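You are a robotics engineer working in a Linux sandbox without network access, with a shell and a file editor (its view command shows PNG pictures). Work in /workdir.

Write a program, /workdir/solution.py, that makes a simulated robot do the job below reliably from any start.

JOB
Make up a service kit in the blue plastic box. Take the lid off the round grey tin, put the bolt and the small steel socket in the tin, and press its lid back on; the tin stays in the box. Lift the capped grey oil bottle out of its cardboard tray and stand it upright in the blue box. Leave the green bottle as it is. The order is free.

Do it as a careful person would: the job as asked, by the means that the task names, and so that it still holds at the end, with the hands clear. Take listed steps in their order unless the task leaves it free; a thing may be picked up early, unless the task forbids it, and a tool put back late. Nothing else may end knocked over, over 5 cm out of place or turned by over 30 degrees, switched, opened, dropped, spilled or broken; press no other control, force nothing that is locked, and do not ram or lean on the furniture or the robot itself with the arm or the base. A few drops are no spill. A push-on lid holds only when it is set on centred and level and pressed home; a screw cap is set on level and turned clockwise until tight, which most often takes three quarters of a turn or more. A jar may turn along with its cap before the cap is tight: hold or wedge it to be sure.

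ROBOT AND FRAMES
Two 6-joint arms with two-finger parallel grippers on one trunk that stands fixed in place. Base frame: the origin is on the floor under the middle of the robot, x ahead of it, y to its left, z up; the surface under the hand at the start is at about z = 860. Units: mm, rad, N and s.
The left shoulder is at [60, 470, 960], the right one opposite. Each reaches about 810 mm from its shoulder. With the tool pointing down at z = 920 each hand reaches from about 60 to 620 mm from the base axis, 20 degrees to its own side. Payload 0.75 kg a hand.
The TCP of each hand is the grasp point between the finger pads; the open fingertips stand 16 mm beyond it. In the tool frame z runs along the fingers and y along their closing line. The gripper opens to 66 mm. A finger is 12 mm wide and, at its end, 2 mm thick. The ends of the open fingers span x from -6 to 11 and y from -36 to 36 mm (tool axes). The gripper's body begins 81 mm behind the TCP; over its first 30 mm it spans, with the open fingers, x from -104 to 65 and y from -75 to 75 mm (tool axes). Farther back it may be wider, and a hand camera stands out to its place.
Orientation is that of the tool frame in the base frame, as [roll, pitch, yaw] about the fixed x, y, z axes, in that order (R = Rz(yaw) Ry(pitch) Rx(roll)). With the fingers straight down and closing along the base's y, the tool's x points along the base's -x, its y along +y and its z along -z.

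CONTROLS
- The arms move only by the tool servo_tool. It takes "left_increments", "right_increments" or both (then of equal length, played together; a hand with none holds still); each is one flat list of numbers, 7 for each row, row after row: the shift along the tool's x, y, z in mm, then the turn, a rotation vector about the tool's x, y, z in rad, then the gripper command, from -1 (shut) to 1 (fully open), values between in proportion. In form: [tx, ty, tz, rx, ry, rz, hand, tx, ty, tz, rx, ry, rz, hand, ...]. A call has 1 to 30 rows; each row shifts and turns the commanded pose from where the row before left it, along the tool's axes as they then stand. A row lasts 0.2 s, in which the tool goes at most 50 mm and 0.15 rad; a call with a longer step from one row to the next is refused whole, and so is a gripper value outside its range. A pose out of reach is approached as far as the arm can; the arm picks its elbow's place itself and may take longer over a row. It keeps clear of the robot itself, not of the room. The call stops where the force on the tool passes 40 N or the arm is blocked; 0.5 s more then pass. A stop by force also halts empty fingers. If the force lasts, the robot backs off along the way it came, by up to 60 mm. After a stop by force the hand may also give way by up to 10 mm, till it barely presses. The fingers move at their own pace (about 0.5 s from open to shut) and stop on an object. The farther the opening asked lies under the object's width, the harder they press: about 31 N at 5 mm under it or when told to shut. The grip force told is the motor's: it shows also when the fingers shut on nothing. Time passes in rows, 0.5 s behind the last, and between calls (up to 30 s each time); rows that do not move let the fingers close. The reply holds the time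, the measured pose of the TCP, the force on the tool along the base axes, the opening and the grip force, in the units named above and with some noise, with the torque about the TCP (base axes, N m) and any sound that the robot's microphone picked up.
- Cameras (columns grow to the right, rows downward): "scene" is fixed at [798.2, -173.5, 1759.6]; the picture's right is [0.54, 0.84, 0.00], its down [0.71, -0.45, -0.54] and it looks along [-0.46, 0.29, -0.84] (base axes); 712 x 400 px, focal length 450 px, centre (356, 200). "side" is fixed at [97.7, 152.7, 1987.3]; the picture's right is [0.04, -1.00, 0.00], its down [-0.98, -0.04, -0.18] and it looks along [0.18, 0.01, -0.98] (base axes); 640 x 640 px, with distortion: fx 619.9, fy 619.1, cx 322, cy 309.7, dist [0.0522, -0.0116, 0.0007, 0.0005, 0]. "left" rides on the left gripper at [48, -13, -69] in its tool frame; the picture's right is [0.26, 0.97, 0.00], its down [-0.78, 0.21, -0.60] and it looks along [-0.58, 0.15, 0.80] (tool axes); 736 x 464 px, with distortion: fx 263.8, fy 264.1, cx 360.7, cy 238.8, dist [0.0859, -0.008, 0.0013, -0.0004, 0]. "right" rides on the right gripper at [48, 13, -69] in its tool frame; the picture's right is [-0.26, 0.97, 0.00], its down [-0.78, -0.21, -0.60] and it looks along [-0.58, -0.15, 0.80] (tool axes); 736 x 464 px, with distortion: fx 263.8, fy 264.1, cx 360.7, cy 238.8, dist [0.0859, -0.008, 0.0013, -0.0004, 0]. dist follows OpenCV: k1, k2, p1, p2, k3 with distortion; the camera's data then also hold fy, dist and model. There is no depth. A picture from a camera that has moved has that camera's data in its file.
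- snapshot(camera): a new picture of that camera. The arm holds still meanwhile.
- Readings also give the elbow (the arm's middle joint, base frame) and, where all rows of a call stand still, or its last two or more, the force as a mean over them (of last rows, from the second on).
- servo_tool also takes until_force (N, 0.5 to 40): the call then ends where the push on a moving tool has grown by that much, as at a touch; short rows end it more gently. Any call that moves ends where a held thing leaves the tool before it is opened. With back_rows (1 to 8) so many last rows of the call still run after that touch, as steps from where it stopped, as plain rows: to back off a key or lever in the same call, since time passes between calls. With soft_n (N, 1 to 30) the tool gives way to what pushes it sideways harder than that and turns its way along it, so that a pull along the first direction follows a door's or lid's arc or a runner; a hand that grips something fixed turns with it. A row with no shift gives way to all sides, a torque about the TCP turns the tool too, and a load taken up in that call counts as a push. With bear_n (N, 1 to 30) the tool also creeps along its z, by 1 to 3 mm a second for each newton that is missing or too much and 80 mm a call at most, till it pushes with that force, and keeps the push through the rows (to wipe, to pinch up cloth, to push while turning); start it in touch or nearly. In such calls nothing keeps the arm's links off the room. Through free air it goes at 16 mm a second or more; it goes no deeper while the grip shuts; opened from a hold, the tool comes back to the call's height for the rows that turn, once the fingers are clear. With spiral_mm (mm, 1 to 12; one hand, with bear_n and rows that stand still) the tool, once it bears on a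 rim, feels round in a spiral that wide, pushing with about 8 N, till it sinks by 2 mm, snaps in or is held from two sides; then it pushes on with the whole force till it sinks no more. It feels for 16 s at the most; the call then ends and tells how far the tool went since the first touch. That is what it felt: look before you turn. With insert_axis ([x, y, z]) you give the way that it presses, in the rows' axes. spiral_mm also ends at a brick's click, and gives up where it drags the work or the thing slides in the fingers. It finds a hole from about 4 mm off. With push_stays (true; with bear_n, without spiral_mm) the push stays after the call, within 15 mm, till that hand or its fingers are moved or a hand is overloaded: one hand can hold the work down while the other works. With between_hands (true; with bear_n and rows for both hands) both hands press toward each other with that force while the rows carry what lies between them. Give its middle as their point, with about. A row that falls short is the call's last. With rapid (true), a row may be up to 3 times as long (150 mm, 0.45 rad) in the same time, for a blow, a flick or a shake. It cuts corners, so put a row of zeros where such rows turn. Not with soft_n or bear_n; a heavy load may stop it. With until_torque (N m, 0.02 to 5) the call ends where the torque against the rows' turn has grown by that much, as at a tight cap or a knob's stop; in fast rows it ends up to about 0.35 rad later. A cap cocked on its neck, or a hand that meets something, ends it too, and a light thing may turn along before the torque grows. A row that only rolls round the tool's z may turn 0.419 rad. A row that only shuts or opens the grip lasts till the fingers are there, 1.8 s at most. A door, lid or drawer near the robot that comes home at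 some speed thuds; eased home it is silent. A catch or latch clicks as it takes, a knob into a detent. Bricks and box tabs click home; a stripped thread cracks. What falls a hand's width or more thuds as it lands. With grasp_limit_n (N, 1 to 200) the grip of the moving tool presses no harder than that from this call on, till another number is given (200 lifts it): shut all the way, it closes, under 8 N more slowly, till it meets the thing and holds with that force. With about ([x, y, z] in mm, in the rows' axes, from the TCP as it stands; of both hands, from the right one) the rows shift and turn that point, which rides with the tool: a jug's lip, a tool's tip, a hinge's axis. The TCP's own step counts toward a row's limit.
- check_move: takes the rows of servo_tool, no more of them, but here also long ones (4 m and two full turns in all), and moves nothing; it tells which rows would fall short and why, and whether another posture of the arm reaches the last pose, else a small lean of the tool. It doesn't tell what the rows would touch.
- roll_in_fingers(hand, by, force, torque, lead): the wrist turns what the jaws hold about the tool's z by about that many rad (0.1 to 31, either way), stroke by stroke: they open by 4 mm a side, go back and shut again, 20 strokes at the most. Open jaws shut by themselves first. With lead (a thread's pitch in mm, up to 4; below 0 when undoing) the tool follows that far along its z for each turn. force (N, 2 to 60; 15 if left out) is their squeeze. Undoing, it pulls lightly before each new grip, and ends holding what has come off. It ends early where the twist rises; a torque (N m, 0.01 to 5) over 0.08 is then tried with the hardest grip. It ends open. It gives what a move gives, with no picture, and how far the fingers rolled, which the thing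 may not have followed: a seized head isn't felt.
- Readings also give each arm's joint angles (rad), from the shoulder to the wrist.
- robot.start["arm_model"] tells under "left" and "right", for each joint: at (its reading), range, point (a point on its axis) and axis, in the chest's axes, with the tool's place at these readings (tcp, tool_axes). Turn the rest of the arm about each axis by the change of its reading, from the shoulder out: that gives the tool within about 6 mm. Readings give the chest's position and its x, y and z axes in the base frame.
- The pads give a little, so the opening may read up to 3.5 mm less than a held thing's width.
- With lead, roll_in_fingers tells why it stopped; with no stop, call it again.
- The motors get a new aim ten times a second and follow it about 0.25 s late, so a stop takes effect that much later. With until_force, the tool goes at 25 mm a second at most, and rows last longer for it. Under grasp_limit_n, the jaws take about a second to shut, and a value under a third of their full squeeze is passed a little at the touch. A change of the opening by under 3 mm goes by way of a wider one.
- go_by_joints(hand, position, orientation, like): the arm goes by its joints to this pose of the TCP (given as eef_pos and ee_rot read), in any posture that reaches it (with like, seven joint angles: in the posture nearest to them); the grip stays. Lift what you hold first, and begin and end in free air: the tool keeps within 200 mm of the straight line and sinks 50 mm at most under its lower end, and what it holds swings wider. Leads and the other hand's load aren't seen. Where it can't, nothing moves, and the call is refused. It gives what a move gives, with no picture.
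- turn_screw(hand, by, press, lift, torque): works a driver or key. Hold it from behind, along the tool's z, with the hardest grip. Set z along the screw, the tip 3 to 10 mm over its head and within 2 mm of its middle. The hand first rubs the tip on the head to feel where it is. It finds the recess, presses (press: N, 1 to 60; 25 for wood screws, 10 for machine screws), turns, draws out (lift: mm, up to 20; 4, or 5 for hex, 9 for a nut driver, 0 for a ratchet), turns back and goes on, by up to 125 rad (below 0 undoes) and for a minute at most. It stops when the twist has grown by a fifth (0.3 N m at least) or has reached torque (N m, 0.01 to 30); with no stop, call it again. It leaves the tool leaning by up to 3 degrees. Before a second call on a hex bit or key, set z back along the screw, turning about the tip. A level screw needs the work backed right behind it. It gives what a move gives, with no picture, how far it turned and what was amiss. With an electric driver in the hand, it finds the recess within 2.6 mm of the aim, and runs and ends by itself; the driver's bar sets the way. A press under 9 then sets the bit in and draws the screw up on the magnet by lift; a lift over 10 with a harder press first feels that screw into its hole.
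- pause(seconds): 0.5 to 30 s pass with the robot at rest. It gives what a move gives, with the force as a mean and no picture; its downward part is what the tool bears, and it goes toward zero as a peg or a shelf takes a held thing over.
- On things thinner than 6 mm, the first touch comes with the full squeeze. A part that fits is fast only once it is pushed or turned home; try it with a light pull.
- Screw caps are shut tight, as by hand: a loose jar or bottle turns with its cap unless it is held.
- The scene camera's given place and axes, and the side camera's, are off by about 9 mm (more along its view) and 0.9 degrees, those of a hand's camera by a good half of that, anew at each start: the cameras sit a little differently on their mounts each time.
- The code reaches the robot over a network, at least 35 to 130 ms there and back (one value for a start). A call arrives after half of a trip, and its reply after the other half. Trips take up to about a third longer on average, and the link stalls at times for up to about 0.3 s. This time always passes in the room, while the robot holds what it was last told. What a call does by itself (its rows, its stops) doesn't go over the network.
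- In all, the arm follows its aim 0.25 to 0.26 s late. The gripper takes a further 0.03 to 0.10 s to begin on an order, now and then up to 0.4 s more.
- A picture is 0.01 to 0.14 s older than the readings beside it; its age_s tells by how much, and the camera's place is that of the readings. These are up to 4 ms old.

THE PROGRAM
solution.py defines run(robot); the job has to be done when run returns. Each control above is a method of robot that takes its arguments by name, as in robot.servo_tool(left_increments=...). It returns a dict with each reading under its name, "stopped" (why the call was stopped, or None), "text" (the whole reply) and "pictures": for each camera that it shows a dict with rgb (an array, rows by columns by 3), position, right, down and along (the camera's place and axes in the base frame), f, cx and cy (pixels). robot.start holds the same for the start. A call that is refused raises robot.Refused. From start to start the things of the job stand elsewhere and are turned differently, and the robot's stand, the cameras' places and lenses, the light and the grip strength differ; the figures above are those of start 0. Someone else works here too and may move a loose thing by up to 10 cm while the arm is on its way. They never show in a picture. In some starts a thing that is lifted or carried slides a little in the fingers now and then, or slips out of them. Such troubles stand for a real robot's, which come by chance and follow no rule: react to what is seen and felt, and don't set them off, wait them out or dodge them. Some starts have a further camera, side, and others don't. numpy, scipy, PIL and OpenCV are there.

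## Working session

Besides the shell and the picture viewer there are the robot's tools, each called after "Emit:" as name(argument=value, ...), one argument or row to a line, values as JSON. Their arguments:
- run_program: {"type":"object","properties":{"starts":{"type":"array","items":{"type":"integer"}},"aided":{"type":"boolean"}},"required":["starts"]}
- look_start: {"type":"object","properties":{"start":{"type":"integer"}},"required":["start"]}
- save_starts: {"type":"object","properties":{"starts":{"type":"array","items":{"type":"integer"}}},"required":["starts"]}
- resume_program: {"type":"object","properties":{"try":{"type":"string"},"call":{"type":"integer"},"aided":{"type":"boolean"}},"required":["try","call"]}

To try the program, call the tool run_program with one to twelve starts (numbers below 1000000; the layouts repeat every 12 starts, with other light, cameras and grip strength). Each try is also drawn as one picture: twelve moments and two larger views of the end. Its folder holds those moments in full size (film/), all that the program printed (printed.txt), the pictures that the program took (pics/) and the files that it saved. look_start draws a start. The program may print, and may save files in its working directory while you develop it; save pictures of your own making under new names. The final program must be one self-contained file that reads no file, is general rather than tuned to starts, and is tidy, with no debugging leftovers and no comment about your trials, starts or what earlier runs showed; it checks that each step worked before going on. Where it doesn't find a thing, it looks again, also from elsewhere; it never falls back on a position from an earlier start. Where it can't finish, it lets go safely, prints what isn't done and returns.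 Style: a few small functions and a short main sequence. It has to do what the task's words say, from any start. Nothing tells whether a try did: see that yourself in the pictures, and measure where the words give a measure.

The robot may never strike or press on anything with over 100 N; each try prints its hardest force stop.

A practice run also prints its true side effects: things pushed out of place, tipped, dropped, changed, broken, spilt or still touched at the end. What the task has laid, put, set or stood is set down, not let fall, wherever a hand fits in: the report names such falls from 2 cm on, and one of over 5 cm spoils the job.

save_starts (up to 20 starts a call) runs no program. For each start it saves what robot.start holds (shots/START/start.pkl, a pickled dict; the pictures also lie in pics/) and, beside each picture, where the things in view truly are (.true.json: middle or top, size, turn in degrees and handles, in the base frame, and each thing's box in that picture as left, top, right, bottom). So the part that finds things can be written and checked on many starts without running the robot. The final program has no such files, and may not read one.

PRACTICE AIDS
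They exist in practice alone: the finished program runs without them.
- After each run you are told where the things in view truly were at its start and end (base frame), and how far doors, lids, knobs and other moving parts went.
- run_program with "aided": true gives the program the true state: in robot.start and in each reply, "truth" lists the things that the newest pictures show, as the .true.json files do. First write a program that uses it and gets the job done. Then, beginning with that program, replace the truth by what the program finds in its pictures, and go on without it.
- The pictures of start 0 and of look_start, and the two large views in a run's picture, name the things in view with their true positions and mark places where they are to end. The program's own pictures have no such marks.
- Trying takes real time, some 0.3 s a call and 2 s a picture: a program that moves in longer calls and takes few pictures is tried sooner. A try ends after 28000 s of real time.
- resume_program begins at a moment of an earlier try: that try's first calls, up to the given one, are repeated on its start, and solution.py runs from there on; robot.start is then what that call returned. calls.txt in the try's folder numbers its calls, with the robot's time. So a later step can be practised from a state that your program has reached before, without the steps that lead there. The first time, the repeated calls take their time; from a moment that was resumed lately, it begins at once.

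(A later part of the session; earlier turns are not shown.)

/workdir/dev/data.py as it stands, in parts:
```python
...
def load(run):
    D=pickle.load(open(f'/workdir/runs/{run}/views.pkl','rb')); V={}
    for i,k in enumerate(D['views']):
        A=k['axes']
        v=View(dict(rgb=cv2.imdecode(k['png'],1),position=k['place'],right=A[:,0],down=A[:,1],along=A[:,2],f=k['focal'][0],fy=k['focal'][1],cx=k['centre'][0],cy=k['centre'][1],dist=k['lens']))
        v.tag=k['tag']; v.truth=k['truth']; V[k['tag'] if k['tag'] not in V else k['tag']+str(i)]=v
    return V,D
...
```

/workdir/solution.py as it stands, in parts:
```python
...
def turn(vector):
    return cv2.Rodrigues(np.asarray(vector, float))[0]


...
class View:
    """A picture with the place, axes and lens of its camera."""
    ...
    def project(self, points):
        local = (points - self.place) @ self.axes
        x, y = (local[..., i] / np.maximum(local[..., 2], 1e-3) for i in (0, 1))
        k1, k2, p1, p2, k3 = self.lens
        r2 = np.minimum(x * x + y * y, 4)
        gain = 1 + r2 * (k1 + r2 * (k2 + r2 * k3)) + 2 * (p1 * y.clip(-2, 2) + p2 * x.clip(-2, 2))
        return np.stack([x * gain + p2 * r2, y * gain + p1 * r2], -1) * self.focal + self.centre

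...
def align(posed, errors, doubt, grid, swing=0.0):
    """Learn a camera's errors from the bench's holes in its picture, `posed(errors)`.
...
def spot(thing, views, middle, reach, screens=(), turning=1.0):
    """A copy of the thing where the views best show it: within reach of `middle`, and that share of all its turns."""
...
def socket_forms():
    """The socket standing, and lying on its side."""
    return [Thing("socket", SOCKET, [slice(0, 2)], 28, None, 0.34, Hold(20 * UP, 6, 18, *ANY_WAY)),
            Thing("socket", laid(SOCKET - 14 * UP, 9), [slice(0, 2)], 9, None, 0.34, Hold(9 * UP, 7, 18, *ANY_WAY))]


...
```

View /tmp/inside.png

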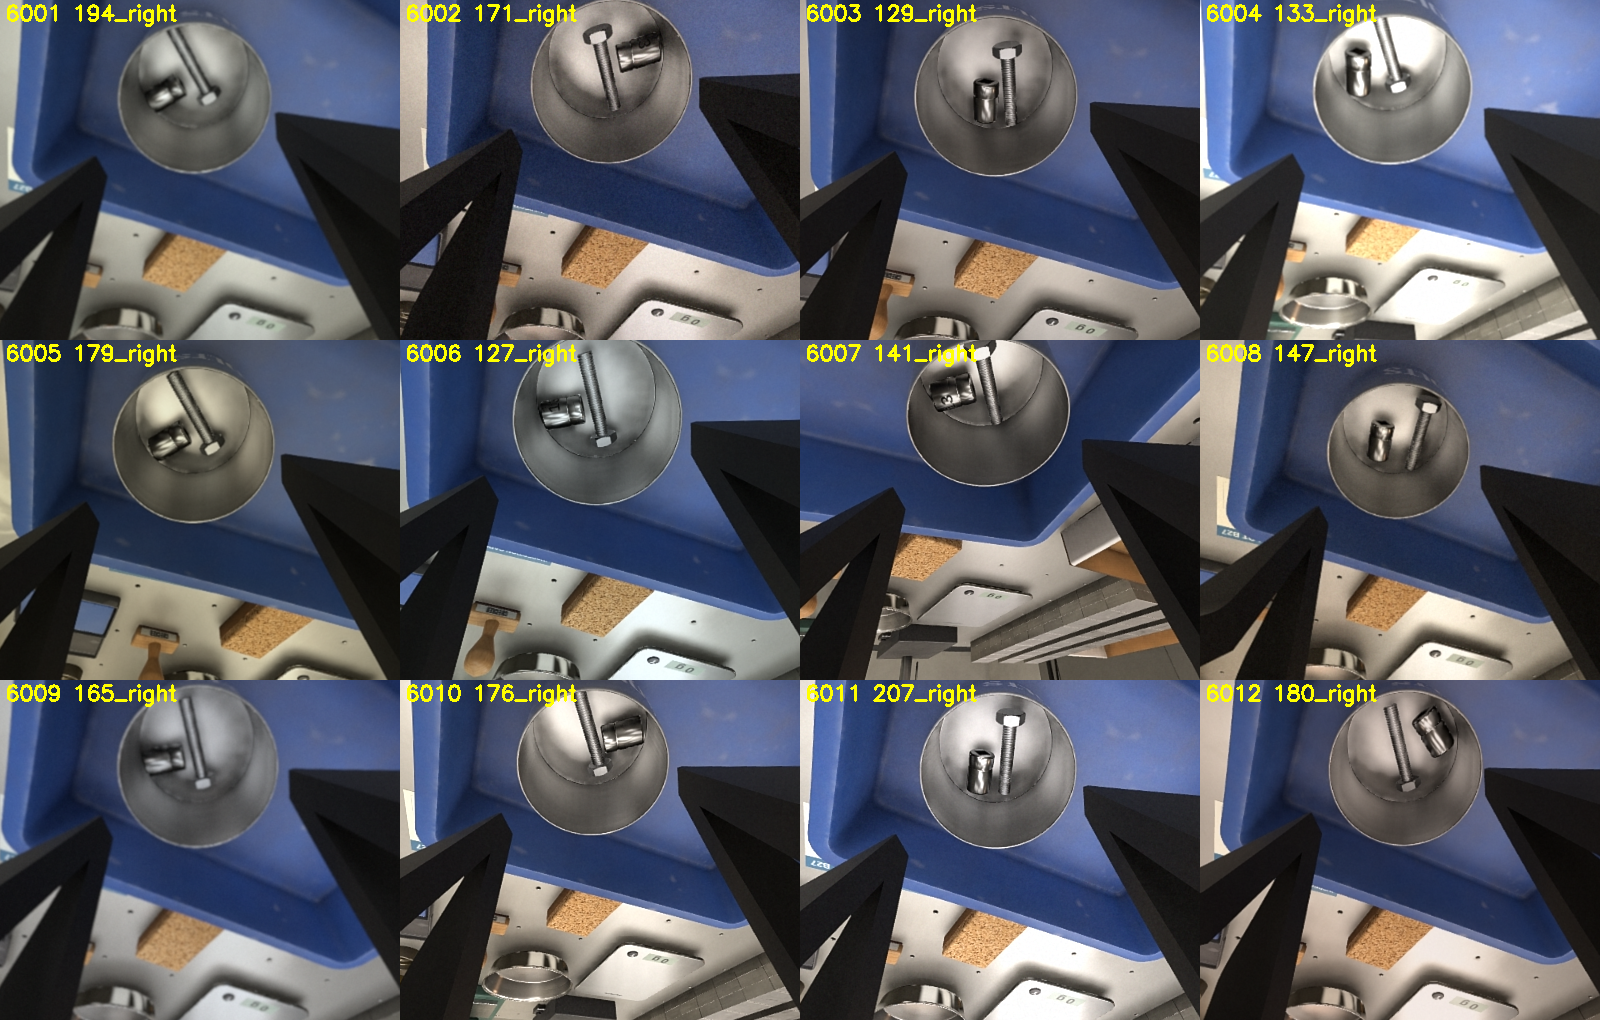

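View /workdir/runs/036_start6010/film.png

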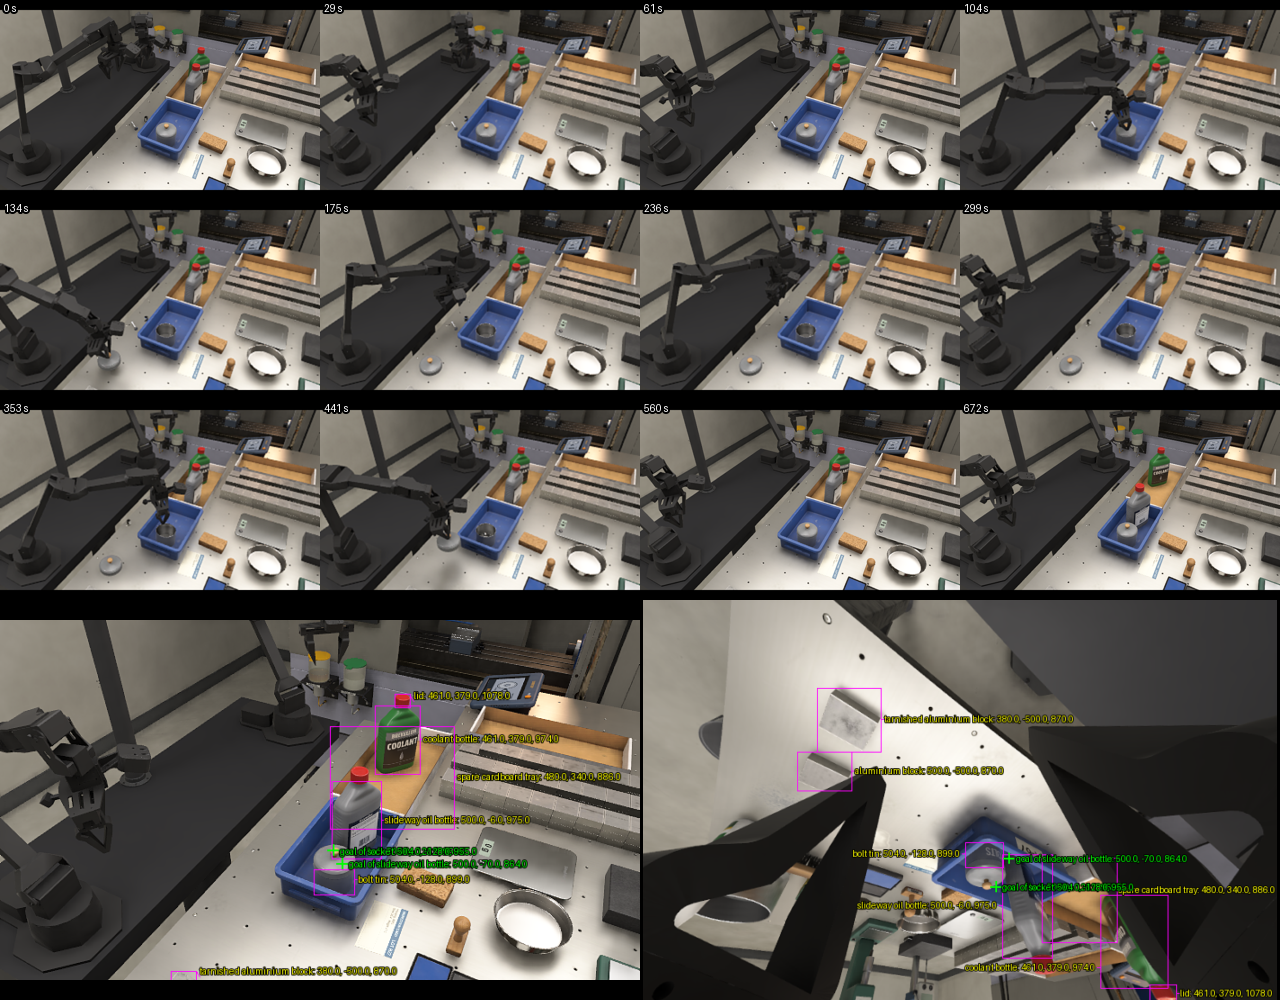

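```bash
cd /workdir; ls runs/036_start6011/pics | grep png | tr '\n' ' '; echo; ls runs/036_start6009/pics | grep png | tr '\n' ' '; echo; ls runs/036_start6010/film; cat dev/mont.py | head -30
```

```text
000_left.png 000_right.png 000_scene.png 000_side.png 003_right.png 006_right.png 009_right.png 013_right.png 017_left.png 020_left.png 023_left.png 027_left.png 028_scene.png 029_side.png 035_right.png 041_right.png 057_right.png 072_right.png 073_right.png 077_right.png 080_right.png 091_right.png 103_right.png 104_right.png 107_right.png 109_right.png 113_right.png 116_right.png 118_right.png 122_right.png 127_left.png 129_left.png 132_left.png 135_left.png 136_scene.png 137_side.png 142_right.png 144_right.png 148_right.png 150_right.png 153_right.png 158_left.png 162_left.png 164_left.png 167_left.png 168_scene.png 169_side.png 174_right.png 178_right.png 181_right.png 198_right.png 206_right.png 207_right.png 211_right.png 213_right.png 226_right.png 237_right.png 240_right.png 243_right.png 246_right.png 249_right.png 252_right.png 256_left.png 260_left.png 262_left.png 265_left.png 266_scene.png 267_side.png 271_left.png 277_left.png 288_left.png 310_left.png 
000_left.png 000_right.png 000_scene.png 000_side.png 003_right.png 006_right.png 009_right.png 013_right.png 016_left.png 019_left.png 022_left.png 026_left.png 027_scene.png 028_side.png 034_right.png 040_right.png 061_right.png 073_right.png 074_right.png 077_right.png 080_right.png 091_right.png 103_right.png 104_right.png 108_right.png 111_right.png 126_right.png 134_right.png 137_right.png 139_right.png 143_right.png 148_left.png 150_left.png 152_left.png 156_left.png 157_scene.png 158_side.png 163_right.png 165_right.png 170_right.png 172_right.png 184_right.png 196_right.png 200_right.png 203_right.png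 205_right.png 208_right.png 211_right.png 216_left.png 218_left.png 220_left.png 223_left.png 224_scene.png 225_side.png 229_left.png 235_left.png 248_left.png 256_left.png 
00_0s.png
01_29s.png
02_61s.png
03_104s.png
04_134s.png
05_175s.png
06_236s.png
07_299s.png
08_353s.png
09_441s.png
10_560s.png
11_672s.png
import cv2,numpy as np,sys
def mont(ims,out,cols=3,w=640):
    ims=[cv2.imread(i) if isinstance(i,str) else i for i in ims]
    h=int(w*ims[0].shape[0]/ims[0].shape[1])
    t=[]
    for k,i in enumerate(ims):
        s=min(w/i.shape[1],h/i.shape[0]); j=cv2.resize(i,None,fx=s,fy=s,interpolation=cv2.INTER_AREA if s<1 else cv2.INTER_CUBIC)
        c=np.zeros((h,w,3),np.uint8); c[:min(h,j.shape[0]),:min(w,j.shape[1])]=j[:h,:w]; cv2.putText(c,str(k),(3,16),0,0.6,(0,255,255),2); t.append(c)
    while len(t)%cols: t.append(np.zeros_like(t[0]))
    cv2.imwrite(out,np.vstack([np.hstack(t[i:i+cols]) for i in range(0,len(t),cols)]))
if __name__=='__main__':
    mont(sys.argv[3:],'/workdir/v/m.png',int(sys.argv[1]),int(sys.argv[2]))
```

```bash
cd /workdir; python3 dev/mont.py 3 600 runs/036_start6010/pics/218_right.png runs/036_start6010/pics/221_right.png runs/036_start6010/pics/284_left.png runs/036_start6009/pics/126_right.png runs/036_start6009/pics/157_scene.png runs/036_start6009/pics/165_right.png runs/036_start6011/pics/109_right.png runs/036_start6011/pics/136_scene.png runs/036_start6011/pics/137_side.png runs/036_start6011/pics/113_right.png runs/036_start6011/pics/116_right.png runs/036_start6011/pics/174_right.png
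```

```text
(no output)
```

View /workdir/v/m.png

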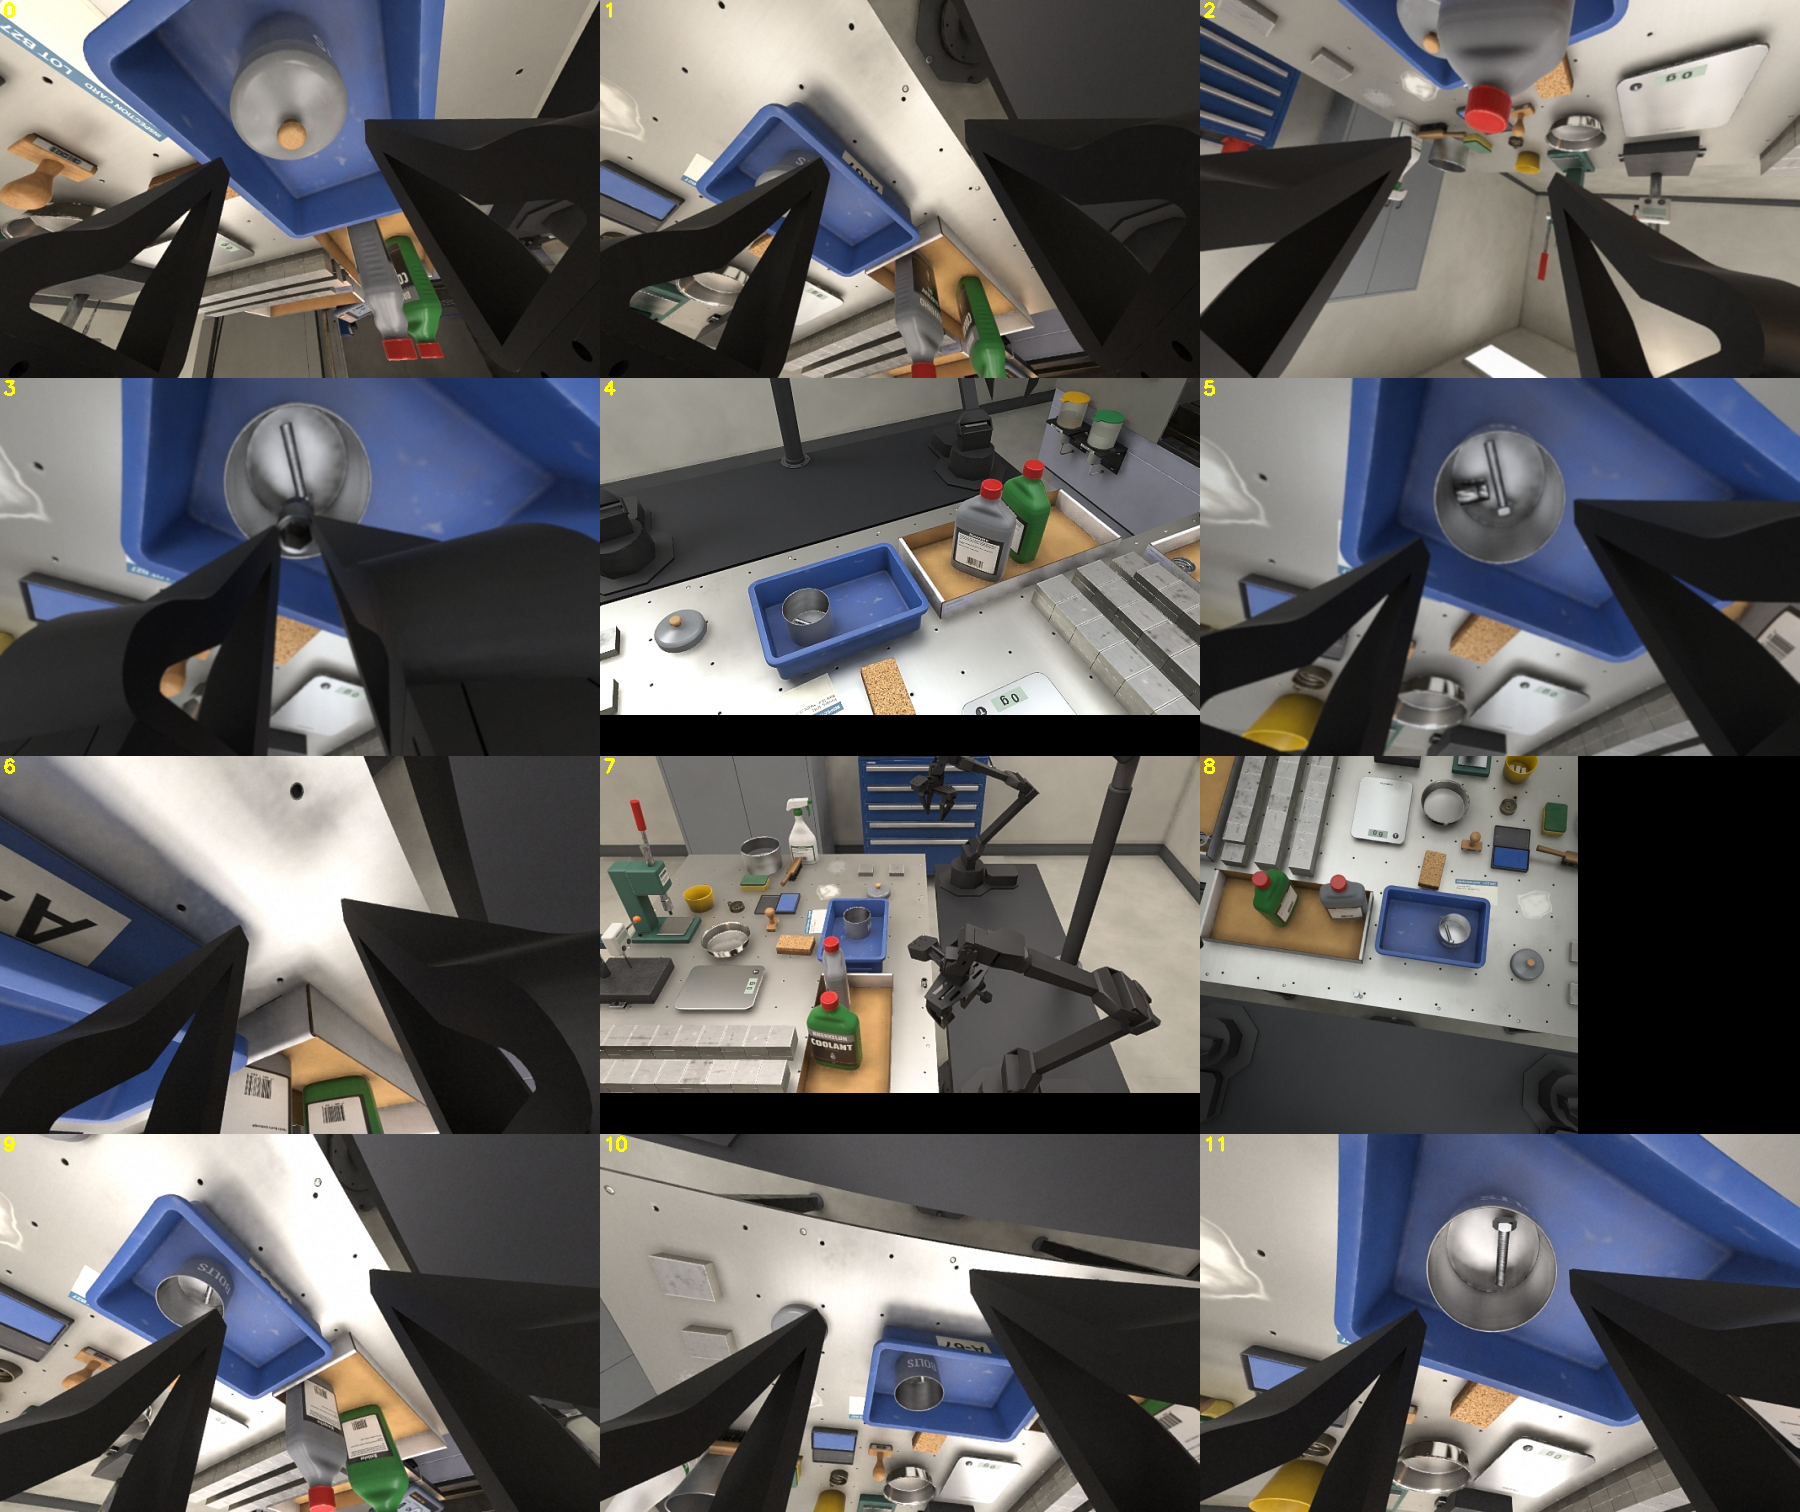

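```bash
cd /workdir; grep -v "# DEV" src/20_view.py; grep -v "# DEV" src/50_plan.py
```

```text
# ---------------------------------------------------------------- pictures

class View:
    """A picture with the place, axes and lens of its camera."""

    def __init__(self, picture):
        self.rgb = np.ascontiguousarray(picture["rgb"][..., :3], np.uint8)
        self.place = np.array(picture["position"], float)
        self.axes = turn(rotvec(np.transpose([picture[k] for k in ("right", "down", "along")])))
        self.focal = np.array([picture["f"], picture.get("fy", picture["f"])], float)
        self.centre = np.array([picture["cx"], picture["cy"]], float)
        self.lens = np.array(picture.get("dist", np.zeros(5)), float)
        self.grey = cv2.cvtColor(self.rgb, cv2.COLOR_RGB2GRAY).astype(np.float32)
        self.nodes = np.zeros((0, 3))  # the bench's holes that it shows
        brightness = cv2.blur(self.rgb.max(2), (3, 3))
        dark = brightness < 0.3 * np.percentile(brightness, 95)
        _, labels, sizes, _ = cv2.connectedComponentsWithStats(dark.view(np.uint8))
        black = (labels > 0) & (sizes[labels, cv2.CC_STAT_AREA] > 2000)
        self.clear = cv2.erode((~black).astype(np.float32), np.ones((7, 7)))  # 0 where the robot hides the view

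    def project(self, points):
        local = (points - self.place) @ self.axes
        x, y = (local[..., i] / np.maximum(local[..., 2], 1e-3) for i in (0, 1))
        k1, k2, p1, p2, k3 = self.lens
        r2 = np.minimum(x * x + y * y, 4)
        gain = 1 + r2 * (k1 + r2 * (k2 + r2 * k3)) + 2 * (p1 * y.clip(-2, 2) + p2 * x.clip(-2, 2))
        return np.stack([x * gain + p2 * r2, y * gain + p1 * r2], -1) * self.focal + self.centre

    def rays(self, pixels):
        flat = ((np.asarray(pixels, float) - self.centre) / self.focal).reshape(-1, 1, 2)
        flat = cv2.undistortPointsIter(flat, np.eye(3), self.lens, None, None, (3, 20, 1e-8))[:, 0]
        return unit(np.c_[flat, np.ones(len(flat))]) @ self.axes.T

    def on_level(self, pixels, z):
        """Where the rays of these pixels meet the level z."""
        rays = self.rays(pixels)
        return self.place + rays * ((z - self.place[2]) / np.minimum(rays[:, 2], -1e-3))[:, None]


def sample(image, pixels, outside=np.nan):
    return ndimage.map_coordinates(image, [pixels[..., 1], pixels[..., 0]], order=1, cval=outside)


def find_holes(view):
    """The pixels of the small round dark spots on the bench."""
    grey = cv2.GaussianBlur(view.grey, (0, 0), 0.7)
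    ground = cv2.morphologyEx(grey, cv2.MORPH_CLOSE, np.ones((31, 31), np.uint8))
    shade = grey / np.maximum(ground, 1)
    labels, _ = ndimage.label((shade < 0.66) & (ground > 60))
    holes = []
    for index, (rows, columns) in enumerate(ndimage.find_objects(labels), 1):
        y, x = np.nonzero(labels[rows, columns] == index)
        around = shade[max(rows.start - 3, 0):rows.stop + 3, max(columns.start - 3, 0):columns.stop + 3]
        if not 2 < len(x) < 900 or around.shape != (y.max() + 7, x.max() + 7):
            continue
        if min(around[[0, -1]].min(), around[:, [0, -1]].min()) < 0.7:
            continue
        pixel = np.average([x, y], 1, 1 - around[y + 3, x + 3]) + [columns.start, rows.start]
        spot = view.on_level(pixel + [[0, 0], [1, 0], [0, 1]], BENCH)[:, :2]
        scale = spot[1:] - spot[0]
        narrow, wide = 4 * np.sqrt(np.linalg.eigvalsh(scale.T @ (np.cov(x, y) + np.eye(2) / 12) @ scale))
        if 3 < narrow and wide < min(11, 1.8 * narrow):
            holes.append(pixel)
    return np.reshape(holes, (-1, 2))


def guess_grid(view, holes, swing):
    """Lay the holes on the bench, turning the camera by up to `swing` so that they form a grid.

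    Gives their places, and the place of one node of that grid.
    """
    tilt = np.arange(-swing, swing + 1e-3, 0.0105)
    turns = Rotation.from_rotvec(lattice(tilt, tilt, tilt).reshape(-1, 3)).as_matrix()
    rays = view.rays(holes) @ turns.transpose(0, 2, 1)
    spots = view.place[:2] + rays[..., :2] * (BENCH - view.place[2]) / np.minimum(rays[..., 2:], -0.05)
    waves = np.exp(2j * np.pi * spots / HOLE_PITCH).sum(1)
    best = np.abs(waves).sum(1).argmax()
    return spots[best], np.angle(waves[best]) * HOLE_PITCH / (2 * np.pi)


def robust_update(misses, mean, cov, noise, start=None):
    """Bayes update of a Gaussian by the residuals `misses(x)`, of which some may be outliers.

    Gives the new mean and covariance, and the residuals that are left.
    """
    x = mean if start is None else start
    prior = np.linalg.inv(cov)
    for width in noise * np.array([30, 10, 4, 2, 2]):
        miss, jacobian = slopes(misses, x, 1e-3 * np.sqrt(np.diag(cov)))
        weight = 1 / (1 + (miss * miss).sum(1) / width ** 2) ** 2 / (width / 2) ** 2
        information = prior + np.einsum("n,nki,nkj->ij", weight, jacobian, jacobian)
        pull = prior @ (mean - x) - np.einsum("n,nki,nk->i", weight, jacobian, miss)
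        x = x + np.linalg.solve(information, pull)
    return x, np.linalg.inv(information), length(misses(x))


def align(posed, errors, doubt, grid, swing=0.0):
    """Learn a camera's errors from the bench's holes in its picture, `posed(errors)`.

    Gives the errors, their covariance and a node of the grid; all as before if the holes do not fit.
    """
    view, lost = posed(errors), not errors.any()
    holes, needed = find_holes(view), 6 if lost else 1
    if len(holes) < needed:
        return errors, doubt, grid
    spots, node = guess_grid(view, holes, swing) if lost else (view.on_level(holes, BENCH)[:, :2], grid)
    off = wrapped(spots - node, HOLE_PITCH)
    anchor = node if grid is None else grid
    near = length(off) < 22
    nodes = np.c_[spots - off + wrapped(anchor - node, HOLE_PITCH), np.full(len(off), BENCH)][near]
    if near.any():
        better, surer, left = robust_update(lambda e: posed(e).project(nodes) - holes[near],
                                            errors, doubt, 0.6 if lost else 0.3)
        if (left < 1).sum() >= max(needed, len(left) / 2):
            view.nodes = nodes[left < 1]
            return better, surer, anchor
    return errors, doubt, grid


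def fixed_view(picture, grid):
    """The view of a fixed camera, with its pose corrected."""
    view = View(picture)
    place, axes = view.place, view.axes

    def posed(errors):
        view.place, view.axes = place + errors[:3], turn(errors[3:]) @ axes
        return view

    return posed(align(posed, np.zeros(6), np.diag(np.repeat([10, 0.015], 3) ** 2), grid)[0])


def fit_outline(looks, outline, guess, spread, reaches):
    """Move a shape till its outline lies where each look's image falls most steeply.

    `looks` are (view, image) pairs; `outline(view, x)` gives pixels and outward normals.
    Gives the shape's parameters and the share of its visible outline that was met.
    """
    x = guess = np.array(guess, float)
    for reach in reaches:
        steps = np.arange(-reach - 1, reach + 1.1, 0.25)
        edges = []
        for view, image in looks:
            pixels, normals = outline(view, x)
            profile = sample(image, pixels[:, None] + steps[:, None] * normals[:, None])
            fall = np.nan_to_num(profile[:, :-8] - profile[:, 8:])
            clear = fall.max(1) > max(0.25 * np.percentile(fall.max(1), 80), 1e-3)
            edge = pixels + normals * steps[4 + fall.argmax(1), None]
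            edges.append((view, edge[clear], normals[clear], clear, np.isfinite(profile).all(1).sum()))

        def misses(x):
            return np.concatenate([((outline(view, x)[0][clear] - edge) * normals).sum(1, keepdims=True)
                                   for view, edge, normals, clear, _ in edges])

        x, _, left = robust_update(misses, guess, np.diag(np.square(spread)), max(0.4, reach / 8), x)
    return x, (left < 1).sum() / max(sum(e[-1] for e in edges), 30)



# ---------------------------------------------------------------- planning

HEADROOM = BENCH + 90  # the hands travel above this level
LIFT = 50.0  # a thing is first lifted straight up by this much
# A thing in the hand: its foot and its skin in the tool frame, and the tool's axes when it stood.
Load = collections.namedtuple("Load", "thing foot skin axes")
Grasp = collections.namedtuple("Grasp", "cost arm axes")


class Site:
    """The robot, and what it knows of the things on the bench."""

    def __init__(self, robot):
        self.robot, self.grid, self.views, self.troubles = robot, None, [], 0
        self.arms = [Arm(self, "right"), Arm(self, "left")]
        self.things = make_things()
        self.box, self.tray, self.oil, self.green, self.tin, self.lid, self.bolt, self.socket = self.things
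        self.loose = [self.bolt, self.socket]  # the parts that are not yet in the tin
        self.covered = 0  # the area of its floor that the others cover

    def known(self, but=None):
        held = [arm.load.thing for arm in self.arms if arm.load]
        return [thing for thing in self.things if thing.score and thing is not but and thing not in held]


def hand_balls(opening):
    """Balls (x, y, z, radius) that cover the gripper in its tool frame; the fingertips come first."""
    fingers = [(x * (4 + 0.145 * up), y * (opening / 2 + 1 + 0.215 * up), FINGERTIP - up, 1.2 + 0.215 * up)
               for up in (1.5, 6, 12, 19, 27, 36, 46, 58, 71, 85) for x in (-1, 1) for y in (-1, 1)]
    rails = [(-10, y, -105, 28) for y in range(-50, 51, 25)]
    cameras = [(52, 0, -84, 24), (30, 0, -110, 26), (-80, 0, -118, 36)]
    return np.array(fingers + rails + cameras + [(0, 0, -z, 43) for z in (135, 170, 205)])


def judge(site, arm, opening, load=None, but=None):
    """A function that tells how awkward an arm's posture is; infinite if it touches a thing."""
    points = np.vstack([np.zeros(3)] + [thing.posed(thing.skin) for thing in site.known(but)])
    if load:  # the place that it came from is free
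        points = points[length((points - load.thing.place)[:, :2]) > load.thing.radius + 8]
    obstacles = cKDTree(points)
    balls = np.vstack([hand_balls(opening), np.pad(load.skin if load else np.zeros((0, 3)), [(0, 0), (0, 1)])])
    radii = np.r_[balls[:, 3], np.full(16, 40)]

    def strain(joints):
        place, axes, pivots, _ = arm.chain(joints + arm.errors[:6])
        links = np.linspace(pivots[[1, 2]], pivots[[2, 4]], 8).reshape(-1, 3)
        middles = np.vstack([place + (balls[:, :3] + PAD_MIDDLE) @ axes.T, links]) + arm.errors[6:9]
        gap = (obstacles.query(middles, distance_upper_bound=75)[0] - radii).min()
        if gap < -1:
            return np.inf
        return (2 * max(1 - gap / 25, 0) ** 2 + 0.5 * max(7 - gap, 0) + 25 * max(1 - joints[2], 0) ** 2
                + 2 * max(0.2 - abs(joints[4]), 0) + 0.3 * abs(joints[3]) + 0.1 * abs(joints[5])
                + 20 * arm.near_stop(joints))

    return strain


def worst(strain, arm, axes, *places):
    """The greatest strain of an arm at these places; infinite if one is out of its reach."""
    cost = 0
    for joints in (arm.solve(place, axes) for place in places):
        cost = np.inf if arm.near_stop(joints) else max(cost, strain(joints))
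        if np.isinf(cost):
            break
    return cost


def cheapest(choices, what):
    """The choice of least cost among (cost, choice) pairs."""
    cost, choice = min(choices, key=lambda pair: pair[0], default=(np.inf, None))
    if np.isinf(cost):
        raise Trouble(f"there is no {what}")
    return choice


def lowest(arm, axes):
    """How far the hand and its load reach below the pads."""
    points = np.vstack([hand_balls(arm.opening)[:4, :3], arm.load.skin if arm.load else np.zeros(3)])
    return -(points @ axes[2]).min()


def route(site, arm, place, axes):
    """The three legs up, over and down to a pose, clear of all things."""
    strain, pace = judge(site, arm, max(arm.opening, arm.width), arm.load), 25 if arm.load else 42
    near = length((place - arm.pose[0])[:2]) < 40

    def rises(end):
        least = 0 if near else max(HEADROOM + lowest(arm, end[1]) - end[0][2], 0)
        for rise in least + np.array([0, 25, 50, 80, 120, 170]):
            way = arm.line(end, (end[0] + rise * UP, end[1]), pace / 2)
            if max(map(strain, way[len(way) // 3:])) < np.inf:
                yield rise / 300, way

    routes, way_out = [], (0, arm.line(arm.pose, (arm.pose[0] + 150 * UP, arm.pose[1]), 10))
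    for (up_cost, up), (down_cost, down) in itertools.product([*rises(arm.pose)] or [way_out], rises((place, axes))):
        costs = [strain(joints) for joints in arc(up[-1], down[-1], 50)]
        legs = [up, arc(up[-1], down[-1], pace), down[-2::-1] + [arm.solve(place, axes)]]
        routes.append((up_cost + down_cost + max(costs) + np.mean(costs), legs))
    return cheapest(routes, f"free way for the {arm.side} hand")


def travel(site, arm, place, axes):
    """Go to a pose. The joints' friction alone can set off a stop, so it is tried once more after one."""
    for last_try in (False, True):
        with contextlib.suppress(() if last_try else Stopped):
            for leg in route(site, arm, place, axes):
                if len(leg) > 1:
                    arm.drive(leg)
            return


def grasp_place(thing, axes):
    """Where the pads go to take a thing with these tool axes, the fingertips just clear of the ground."""
    place = thing.posed(thing.hold.point) + (thing.hold.depth - FINGERTIP) * axes[:, 2]
    tips = place[2] + hand_balls(thing.hold.width)[:4, :3] @ axes[2]
    return place + max(thing.place[2] + 3 - tips.min(), 0) * UP


def as_load(thing, place, axes):
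    """A thing as it sits in a hand that has shut on it in this pose."""
    off_centre = (thing.posed(thing.hold.point) - place) @ axes * [0, 1, 0]
    return Load(thing, (thing.place - place) @ axes - off_centre,
                (thing.posed(thing.skin[::5]) - place) @ axes - off_centre, axes)


def standing_poses(site, arm, load, foot):
    """(cost, pose) pairs in which a hand would stand its load at `foot`."""
    strain = judge(site, arm, load.thing.hold.width + 26, None, load.thing)
    rise = max(HEADROOM - foot[2], 25) * UP
    ahead = load.axes @ [-1, 0, 1]
    for swing in bearing(foot - arm.shoulder) - bearing(ahead) + 0.35 * np.arange(-4, 5):
        axes = turn(swing * UP) @ load.axes
        place = foot - axes @ load.foot
        yield worst(strain, arm, axes, place, place + rise), (place, axes)


def grasps(site, arm, thing, goal=None):
    """The ways in which an arm can take a thing, and stand it at `goal` if there is one."""
    strain = judge(site, arm, thing.hold.width + 26, None, thing)
    lying = np.ptp(thing.shape[..., 0]) > np.ptp(thing.shape[..., 1]) + 5
    outward = bearing(thing.place - arm.shoulder)
    headings = thing.yaw + np.array([0, np.pi]) if lying else outward + 0.3 * np.arange(-10, 11)
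    rise = max(HEADROOM - thing.place[2], LIFT) * UP
    for lean, slant in itertools.product(thing.hold.leans, thing.hold.slants):
        options = []
        for heading in headings:
            axes = attitude(heading, lean, slant)
            place = grasp_place(thing, axes)
            options.append((worst(strain, arm, axes, place, place - 35 * axes[:, 2], place + rise), place, axes))
        cost, place, axes = min(options, key=lambda option: option[0])
        if cost < np.inf and goal is not None:
            cost += min(later for later, _ in standing_poses(site, arm, as_load(thing, place, axes), goal))
        yield Grasp(cost + abs(lean) + 3 * abs(slant), arm, axes)


def best_grasp(site, thing, arms, goal):
    return min((grasp for arm in arms for grasp in grasps(site, arm, thing, goal)), key=lambda grasp: grasp.cost)


def viewpoint(site, arm, target, back, wish=None):
    """A pose from which a hand's camera looks down on a target, with tool axes like `wish`."""
    strain, outward = judge(site, arm, OPEN, arm.load), bearing(target - arm.shoulder)
    wish = attitude(outward) if wish is None else wish
    others = [attitude(outward + swing, lean) for swing in (0, -0.7, 0.7) for lean in np.arange(0, 1.25, 0.15)]
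    poses = [(target - reach * axes[:, 2] - 0.15 * reach * toward(bearing(axes @ [-1, 0, 1])), axes)
             for axes in [wish, *others] for reach in (back, 1.4 * back)]
    return cheapest([(worst(strain, arm, axes, place) + length(rotvec(axes @ wish.T)) + length(place - target) / 100,
                      (place, axes)) for place, axes in poses], "place to look from")
```

```bash
cd /workdir; cat runs/036_start6011/pics/113_right.json | head -c 700; echo; cat > /tmp/off.py <<'E'
import sys,json,glob,numpy as np,cv2
sys.path.insert(0,'/workdir')
import solution as S
np.set_printoptions(precision=1,suppress=True)
d='runs/036_start6011/pics/'
def pic(n):
    j=json.load(open(d+n+'.json')); j['rgb']=cv2.imread(d+n+'.png')[...,::-1].copy(); return j
def fit(n,grid):
    v=S.View(pic(n)); place,axes=v.place,v.axes
    hand='left' in n or 'right' in n
    def posed(e):
        v.place,v.axes=place+e[:3],S.turn(e[3:])@axes; return v
    e,c,g=S.align(posed,np.zeros(6),np.diag(np.repeat([20,0.06] if hand else [10,0.015],3)**2),grid,0.175 if hand else 0)
    posed(e); v.clear[cv2.erode(v.rgb.min(2),np.ones((3,3)))>=250]*=0.03
    return v,g,e
for names in (['137_side','136_scene','113_right','116_right','118_right','122_right','127_left','129_left','132_left','135_left'],['169_side','168_scene','144_right','148_right','150_right','153_right','158_left','162_left','164_left','167_left']):
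    grid=None; V=[]
    for n in names:
        v,grid,e=fit(n,grid)
        if e.any(): V.append((n,v))
        print(n,len(v.nodes),e[:3],np.degrees(e[3:]))
    views=[v for _,v in V]
    for f in S.socket_forms():
        r=S.spot(f,views,*S.WORK_AREA); print('form',f.height,r.place,round(float(r.score),2))
    r=S.spot(S.socket_forms()[0],views,(235,125),40); print('near',r.place,r.score)
    tiles=[]
    for n,v in V:
        p=v.project(r.place+14*S.UP); s=S.spot(S.socket_forms()[0],[v],r.place,6); print('  ',n,p,round(float(s.score),2))
        t=cv2.getRectSubPix(v.rgb,(70,70),tuple(map(float,p))); t=cv2.resize(t,(175,175),interpolation=cv2.INTER_CUBIC)[...,::-1].copy(); cv2.putText(t,n,(2,14),0,0.5,(0,0,255),1); tiles.append(t)
    while len(tiles)<10: tiles.append(np.zeros_like(tiles[0]))
    globals().setdefault('rows',[]).append(np.hstack(tiles))
cv2.imwrite('/tmp/off.png',np.vstack(rows))
E
python3 /tmp/off.py
```

```text
{"position": [248.9, -160.4, 1193.7], "right": [-0.7833, 0.6216, -0.0061], "down": [0.4887, 0.6219, 0.6119], "along": [0.3842, 0.4764, -0.7909], "f": 263.8, "cx": 360.7, "cy": 238.8, "fy": 264.1, "dist": [0.0859, -0.008, 0.0013, -0.0004, 0], "model": "radial", "age_s": 0.086}
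137_side 39 [-9.  -0.   0.5] [ 0.  -0.4  0.2]
136_scene 0 [0. 0. 0.] [0. 0. 0.]
113_right 8 [-18.2   3.8  -1.9] [ 0.3  1.2 -1.8]
116_right 12 [-18.2   4.8  -0.7] [ 0.2  1.  -1.9]
118_right 11 [-16.2   5.6  -0.5] [ 0.8  0.8 -1.9]
122_right 8 [-17.6   5.   -1.6] [ 1.6  0.5 -1.6]
127_left 0 [0. 0. 0.] [0. 0. 0.]
129_left 0 [0. 0. 0.] [0. 0. 0.]
132_left 0 [0. 0. 0.] [0. 0. 0.]
135_left 0 [0. 0. 0.] [0. 0. 0.]
form 28 [544. 371. 860.] 0.29
form 9 [ 451.5 -209.   860. ] 0.25
near [222.5 116.  860. ] 0.2559232469831282
   137_side [263.7 403.2] 0.24
   113_right [487.5 215.8] 0.0
   116_right [626.  188.8] 0.01
   118_right [1183.8 -563.6] 0.0
   122_right [633.3 243.9] 0.0
169_side 39 [-8.7 -1.   0.5] [ 0.  -0.4  0.2]
168_scene 0 [0. 0. 0.] [0. 0. 0.]
144_right 9 [-17.8   1.6  -2.6] [ 0.4  1.  -1.7]
148_right 15 [-17.    3.5  -1.3] [ 0.1  1.  -1.9]
150_right 12 [-15.9   4.7  -0.4] [ 0.6  0.8 -1.9]
153_right 9 [-17.    3.9  -1. ] [ 1.4  0.9 -1.7]
158_left 6 [-13.3  -6.5   6. ] [1.3 0.5 2.3]
162_left 8 [-6.4 -4.3  5.4] [1.4 0.5 2. ]
164_left 0 [0. 0. 0.] [0. 0. 0.]
167_left 0 [0. 0. 0.] [0. 0. 0.]
form 28 [224.5 116.  860. ] 0.47
form 9 [550.5 376.5 860. ] 0.37
near [224.5 114.  860. ] 0.5131870926478019
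   169_side [264.5 402.3] 0.24
   144_right [498.1 187.9] 0.05
   148_right [607.1 165.1] 0.52
   150_right [1090.4 -558.2] 0.0
   153_right [633.2 226.8] 0.0
   158_left [331.1  12.7] 0.26
   162_left [303.5 135.2] 0.36
```

View /tmp/off.png

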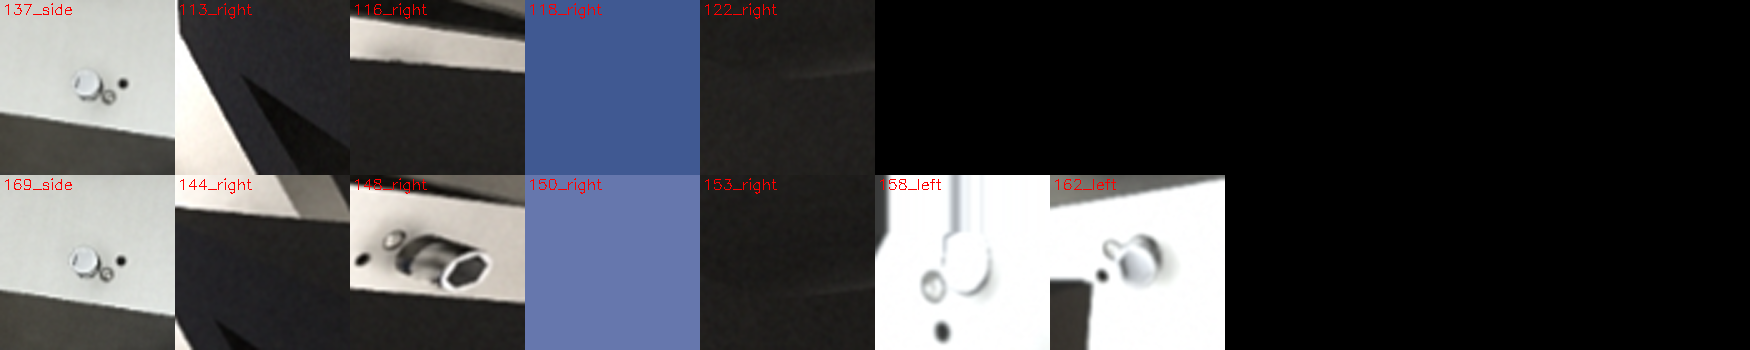

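```bash
cd /workdir; cmp solution.py runs/036_start6012/solution.py && echo "solution.py is the file that was tried"
```

```text
solution.py is the file that was tried
```

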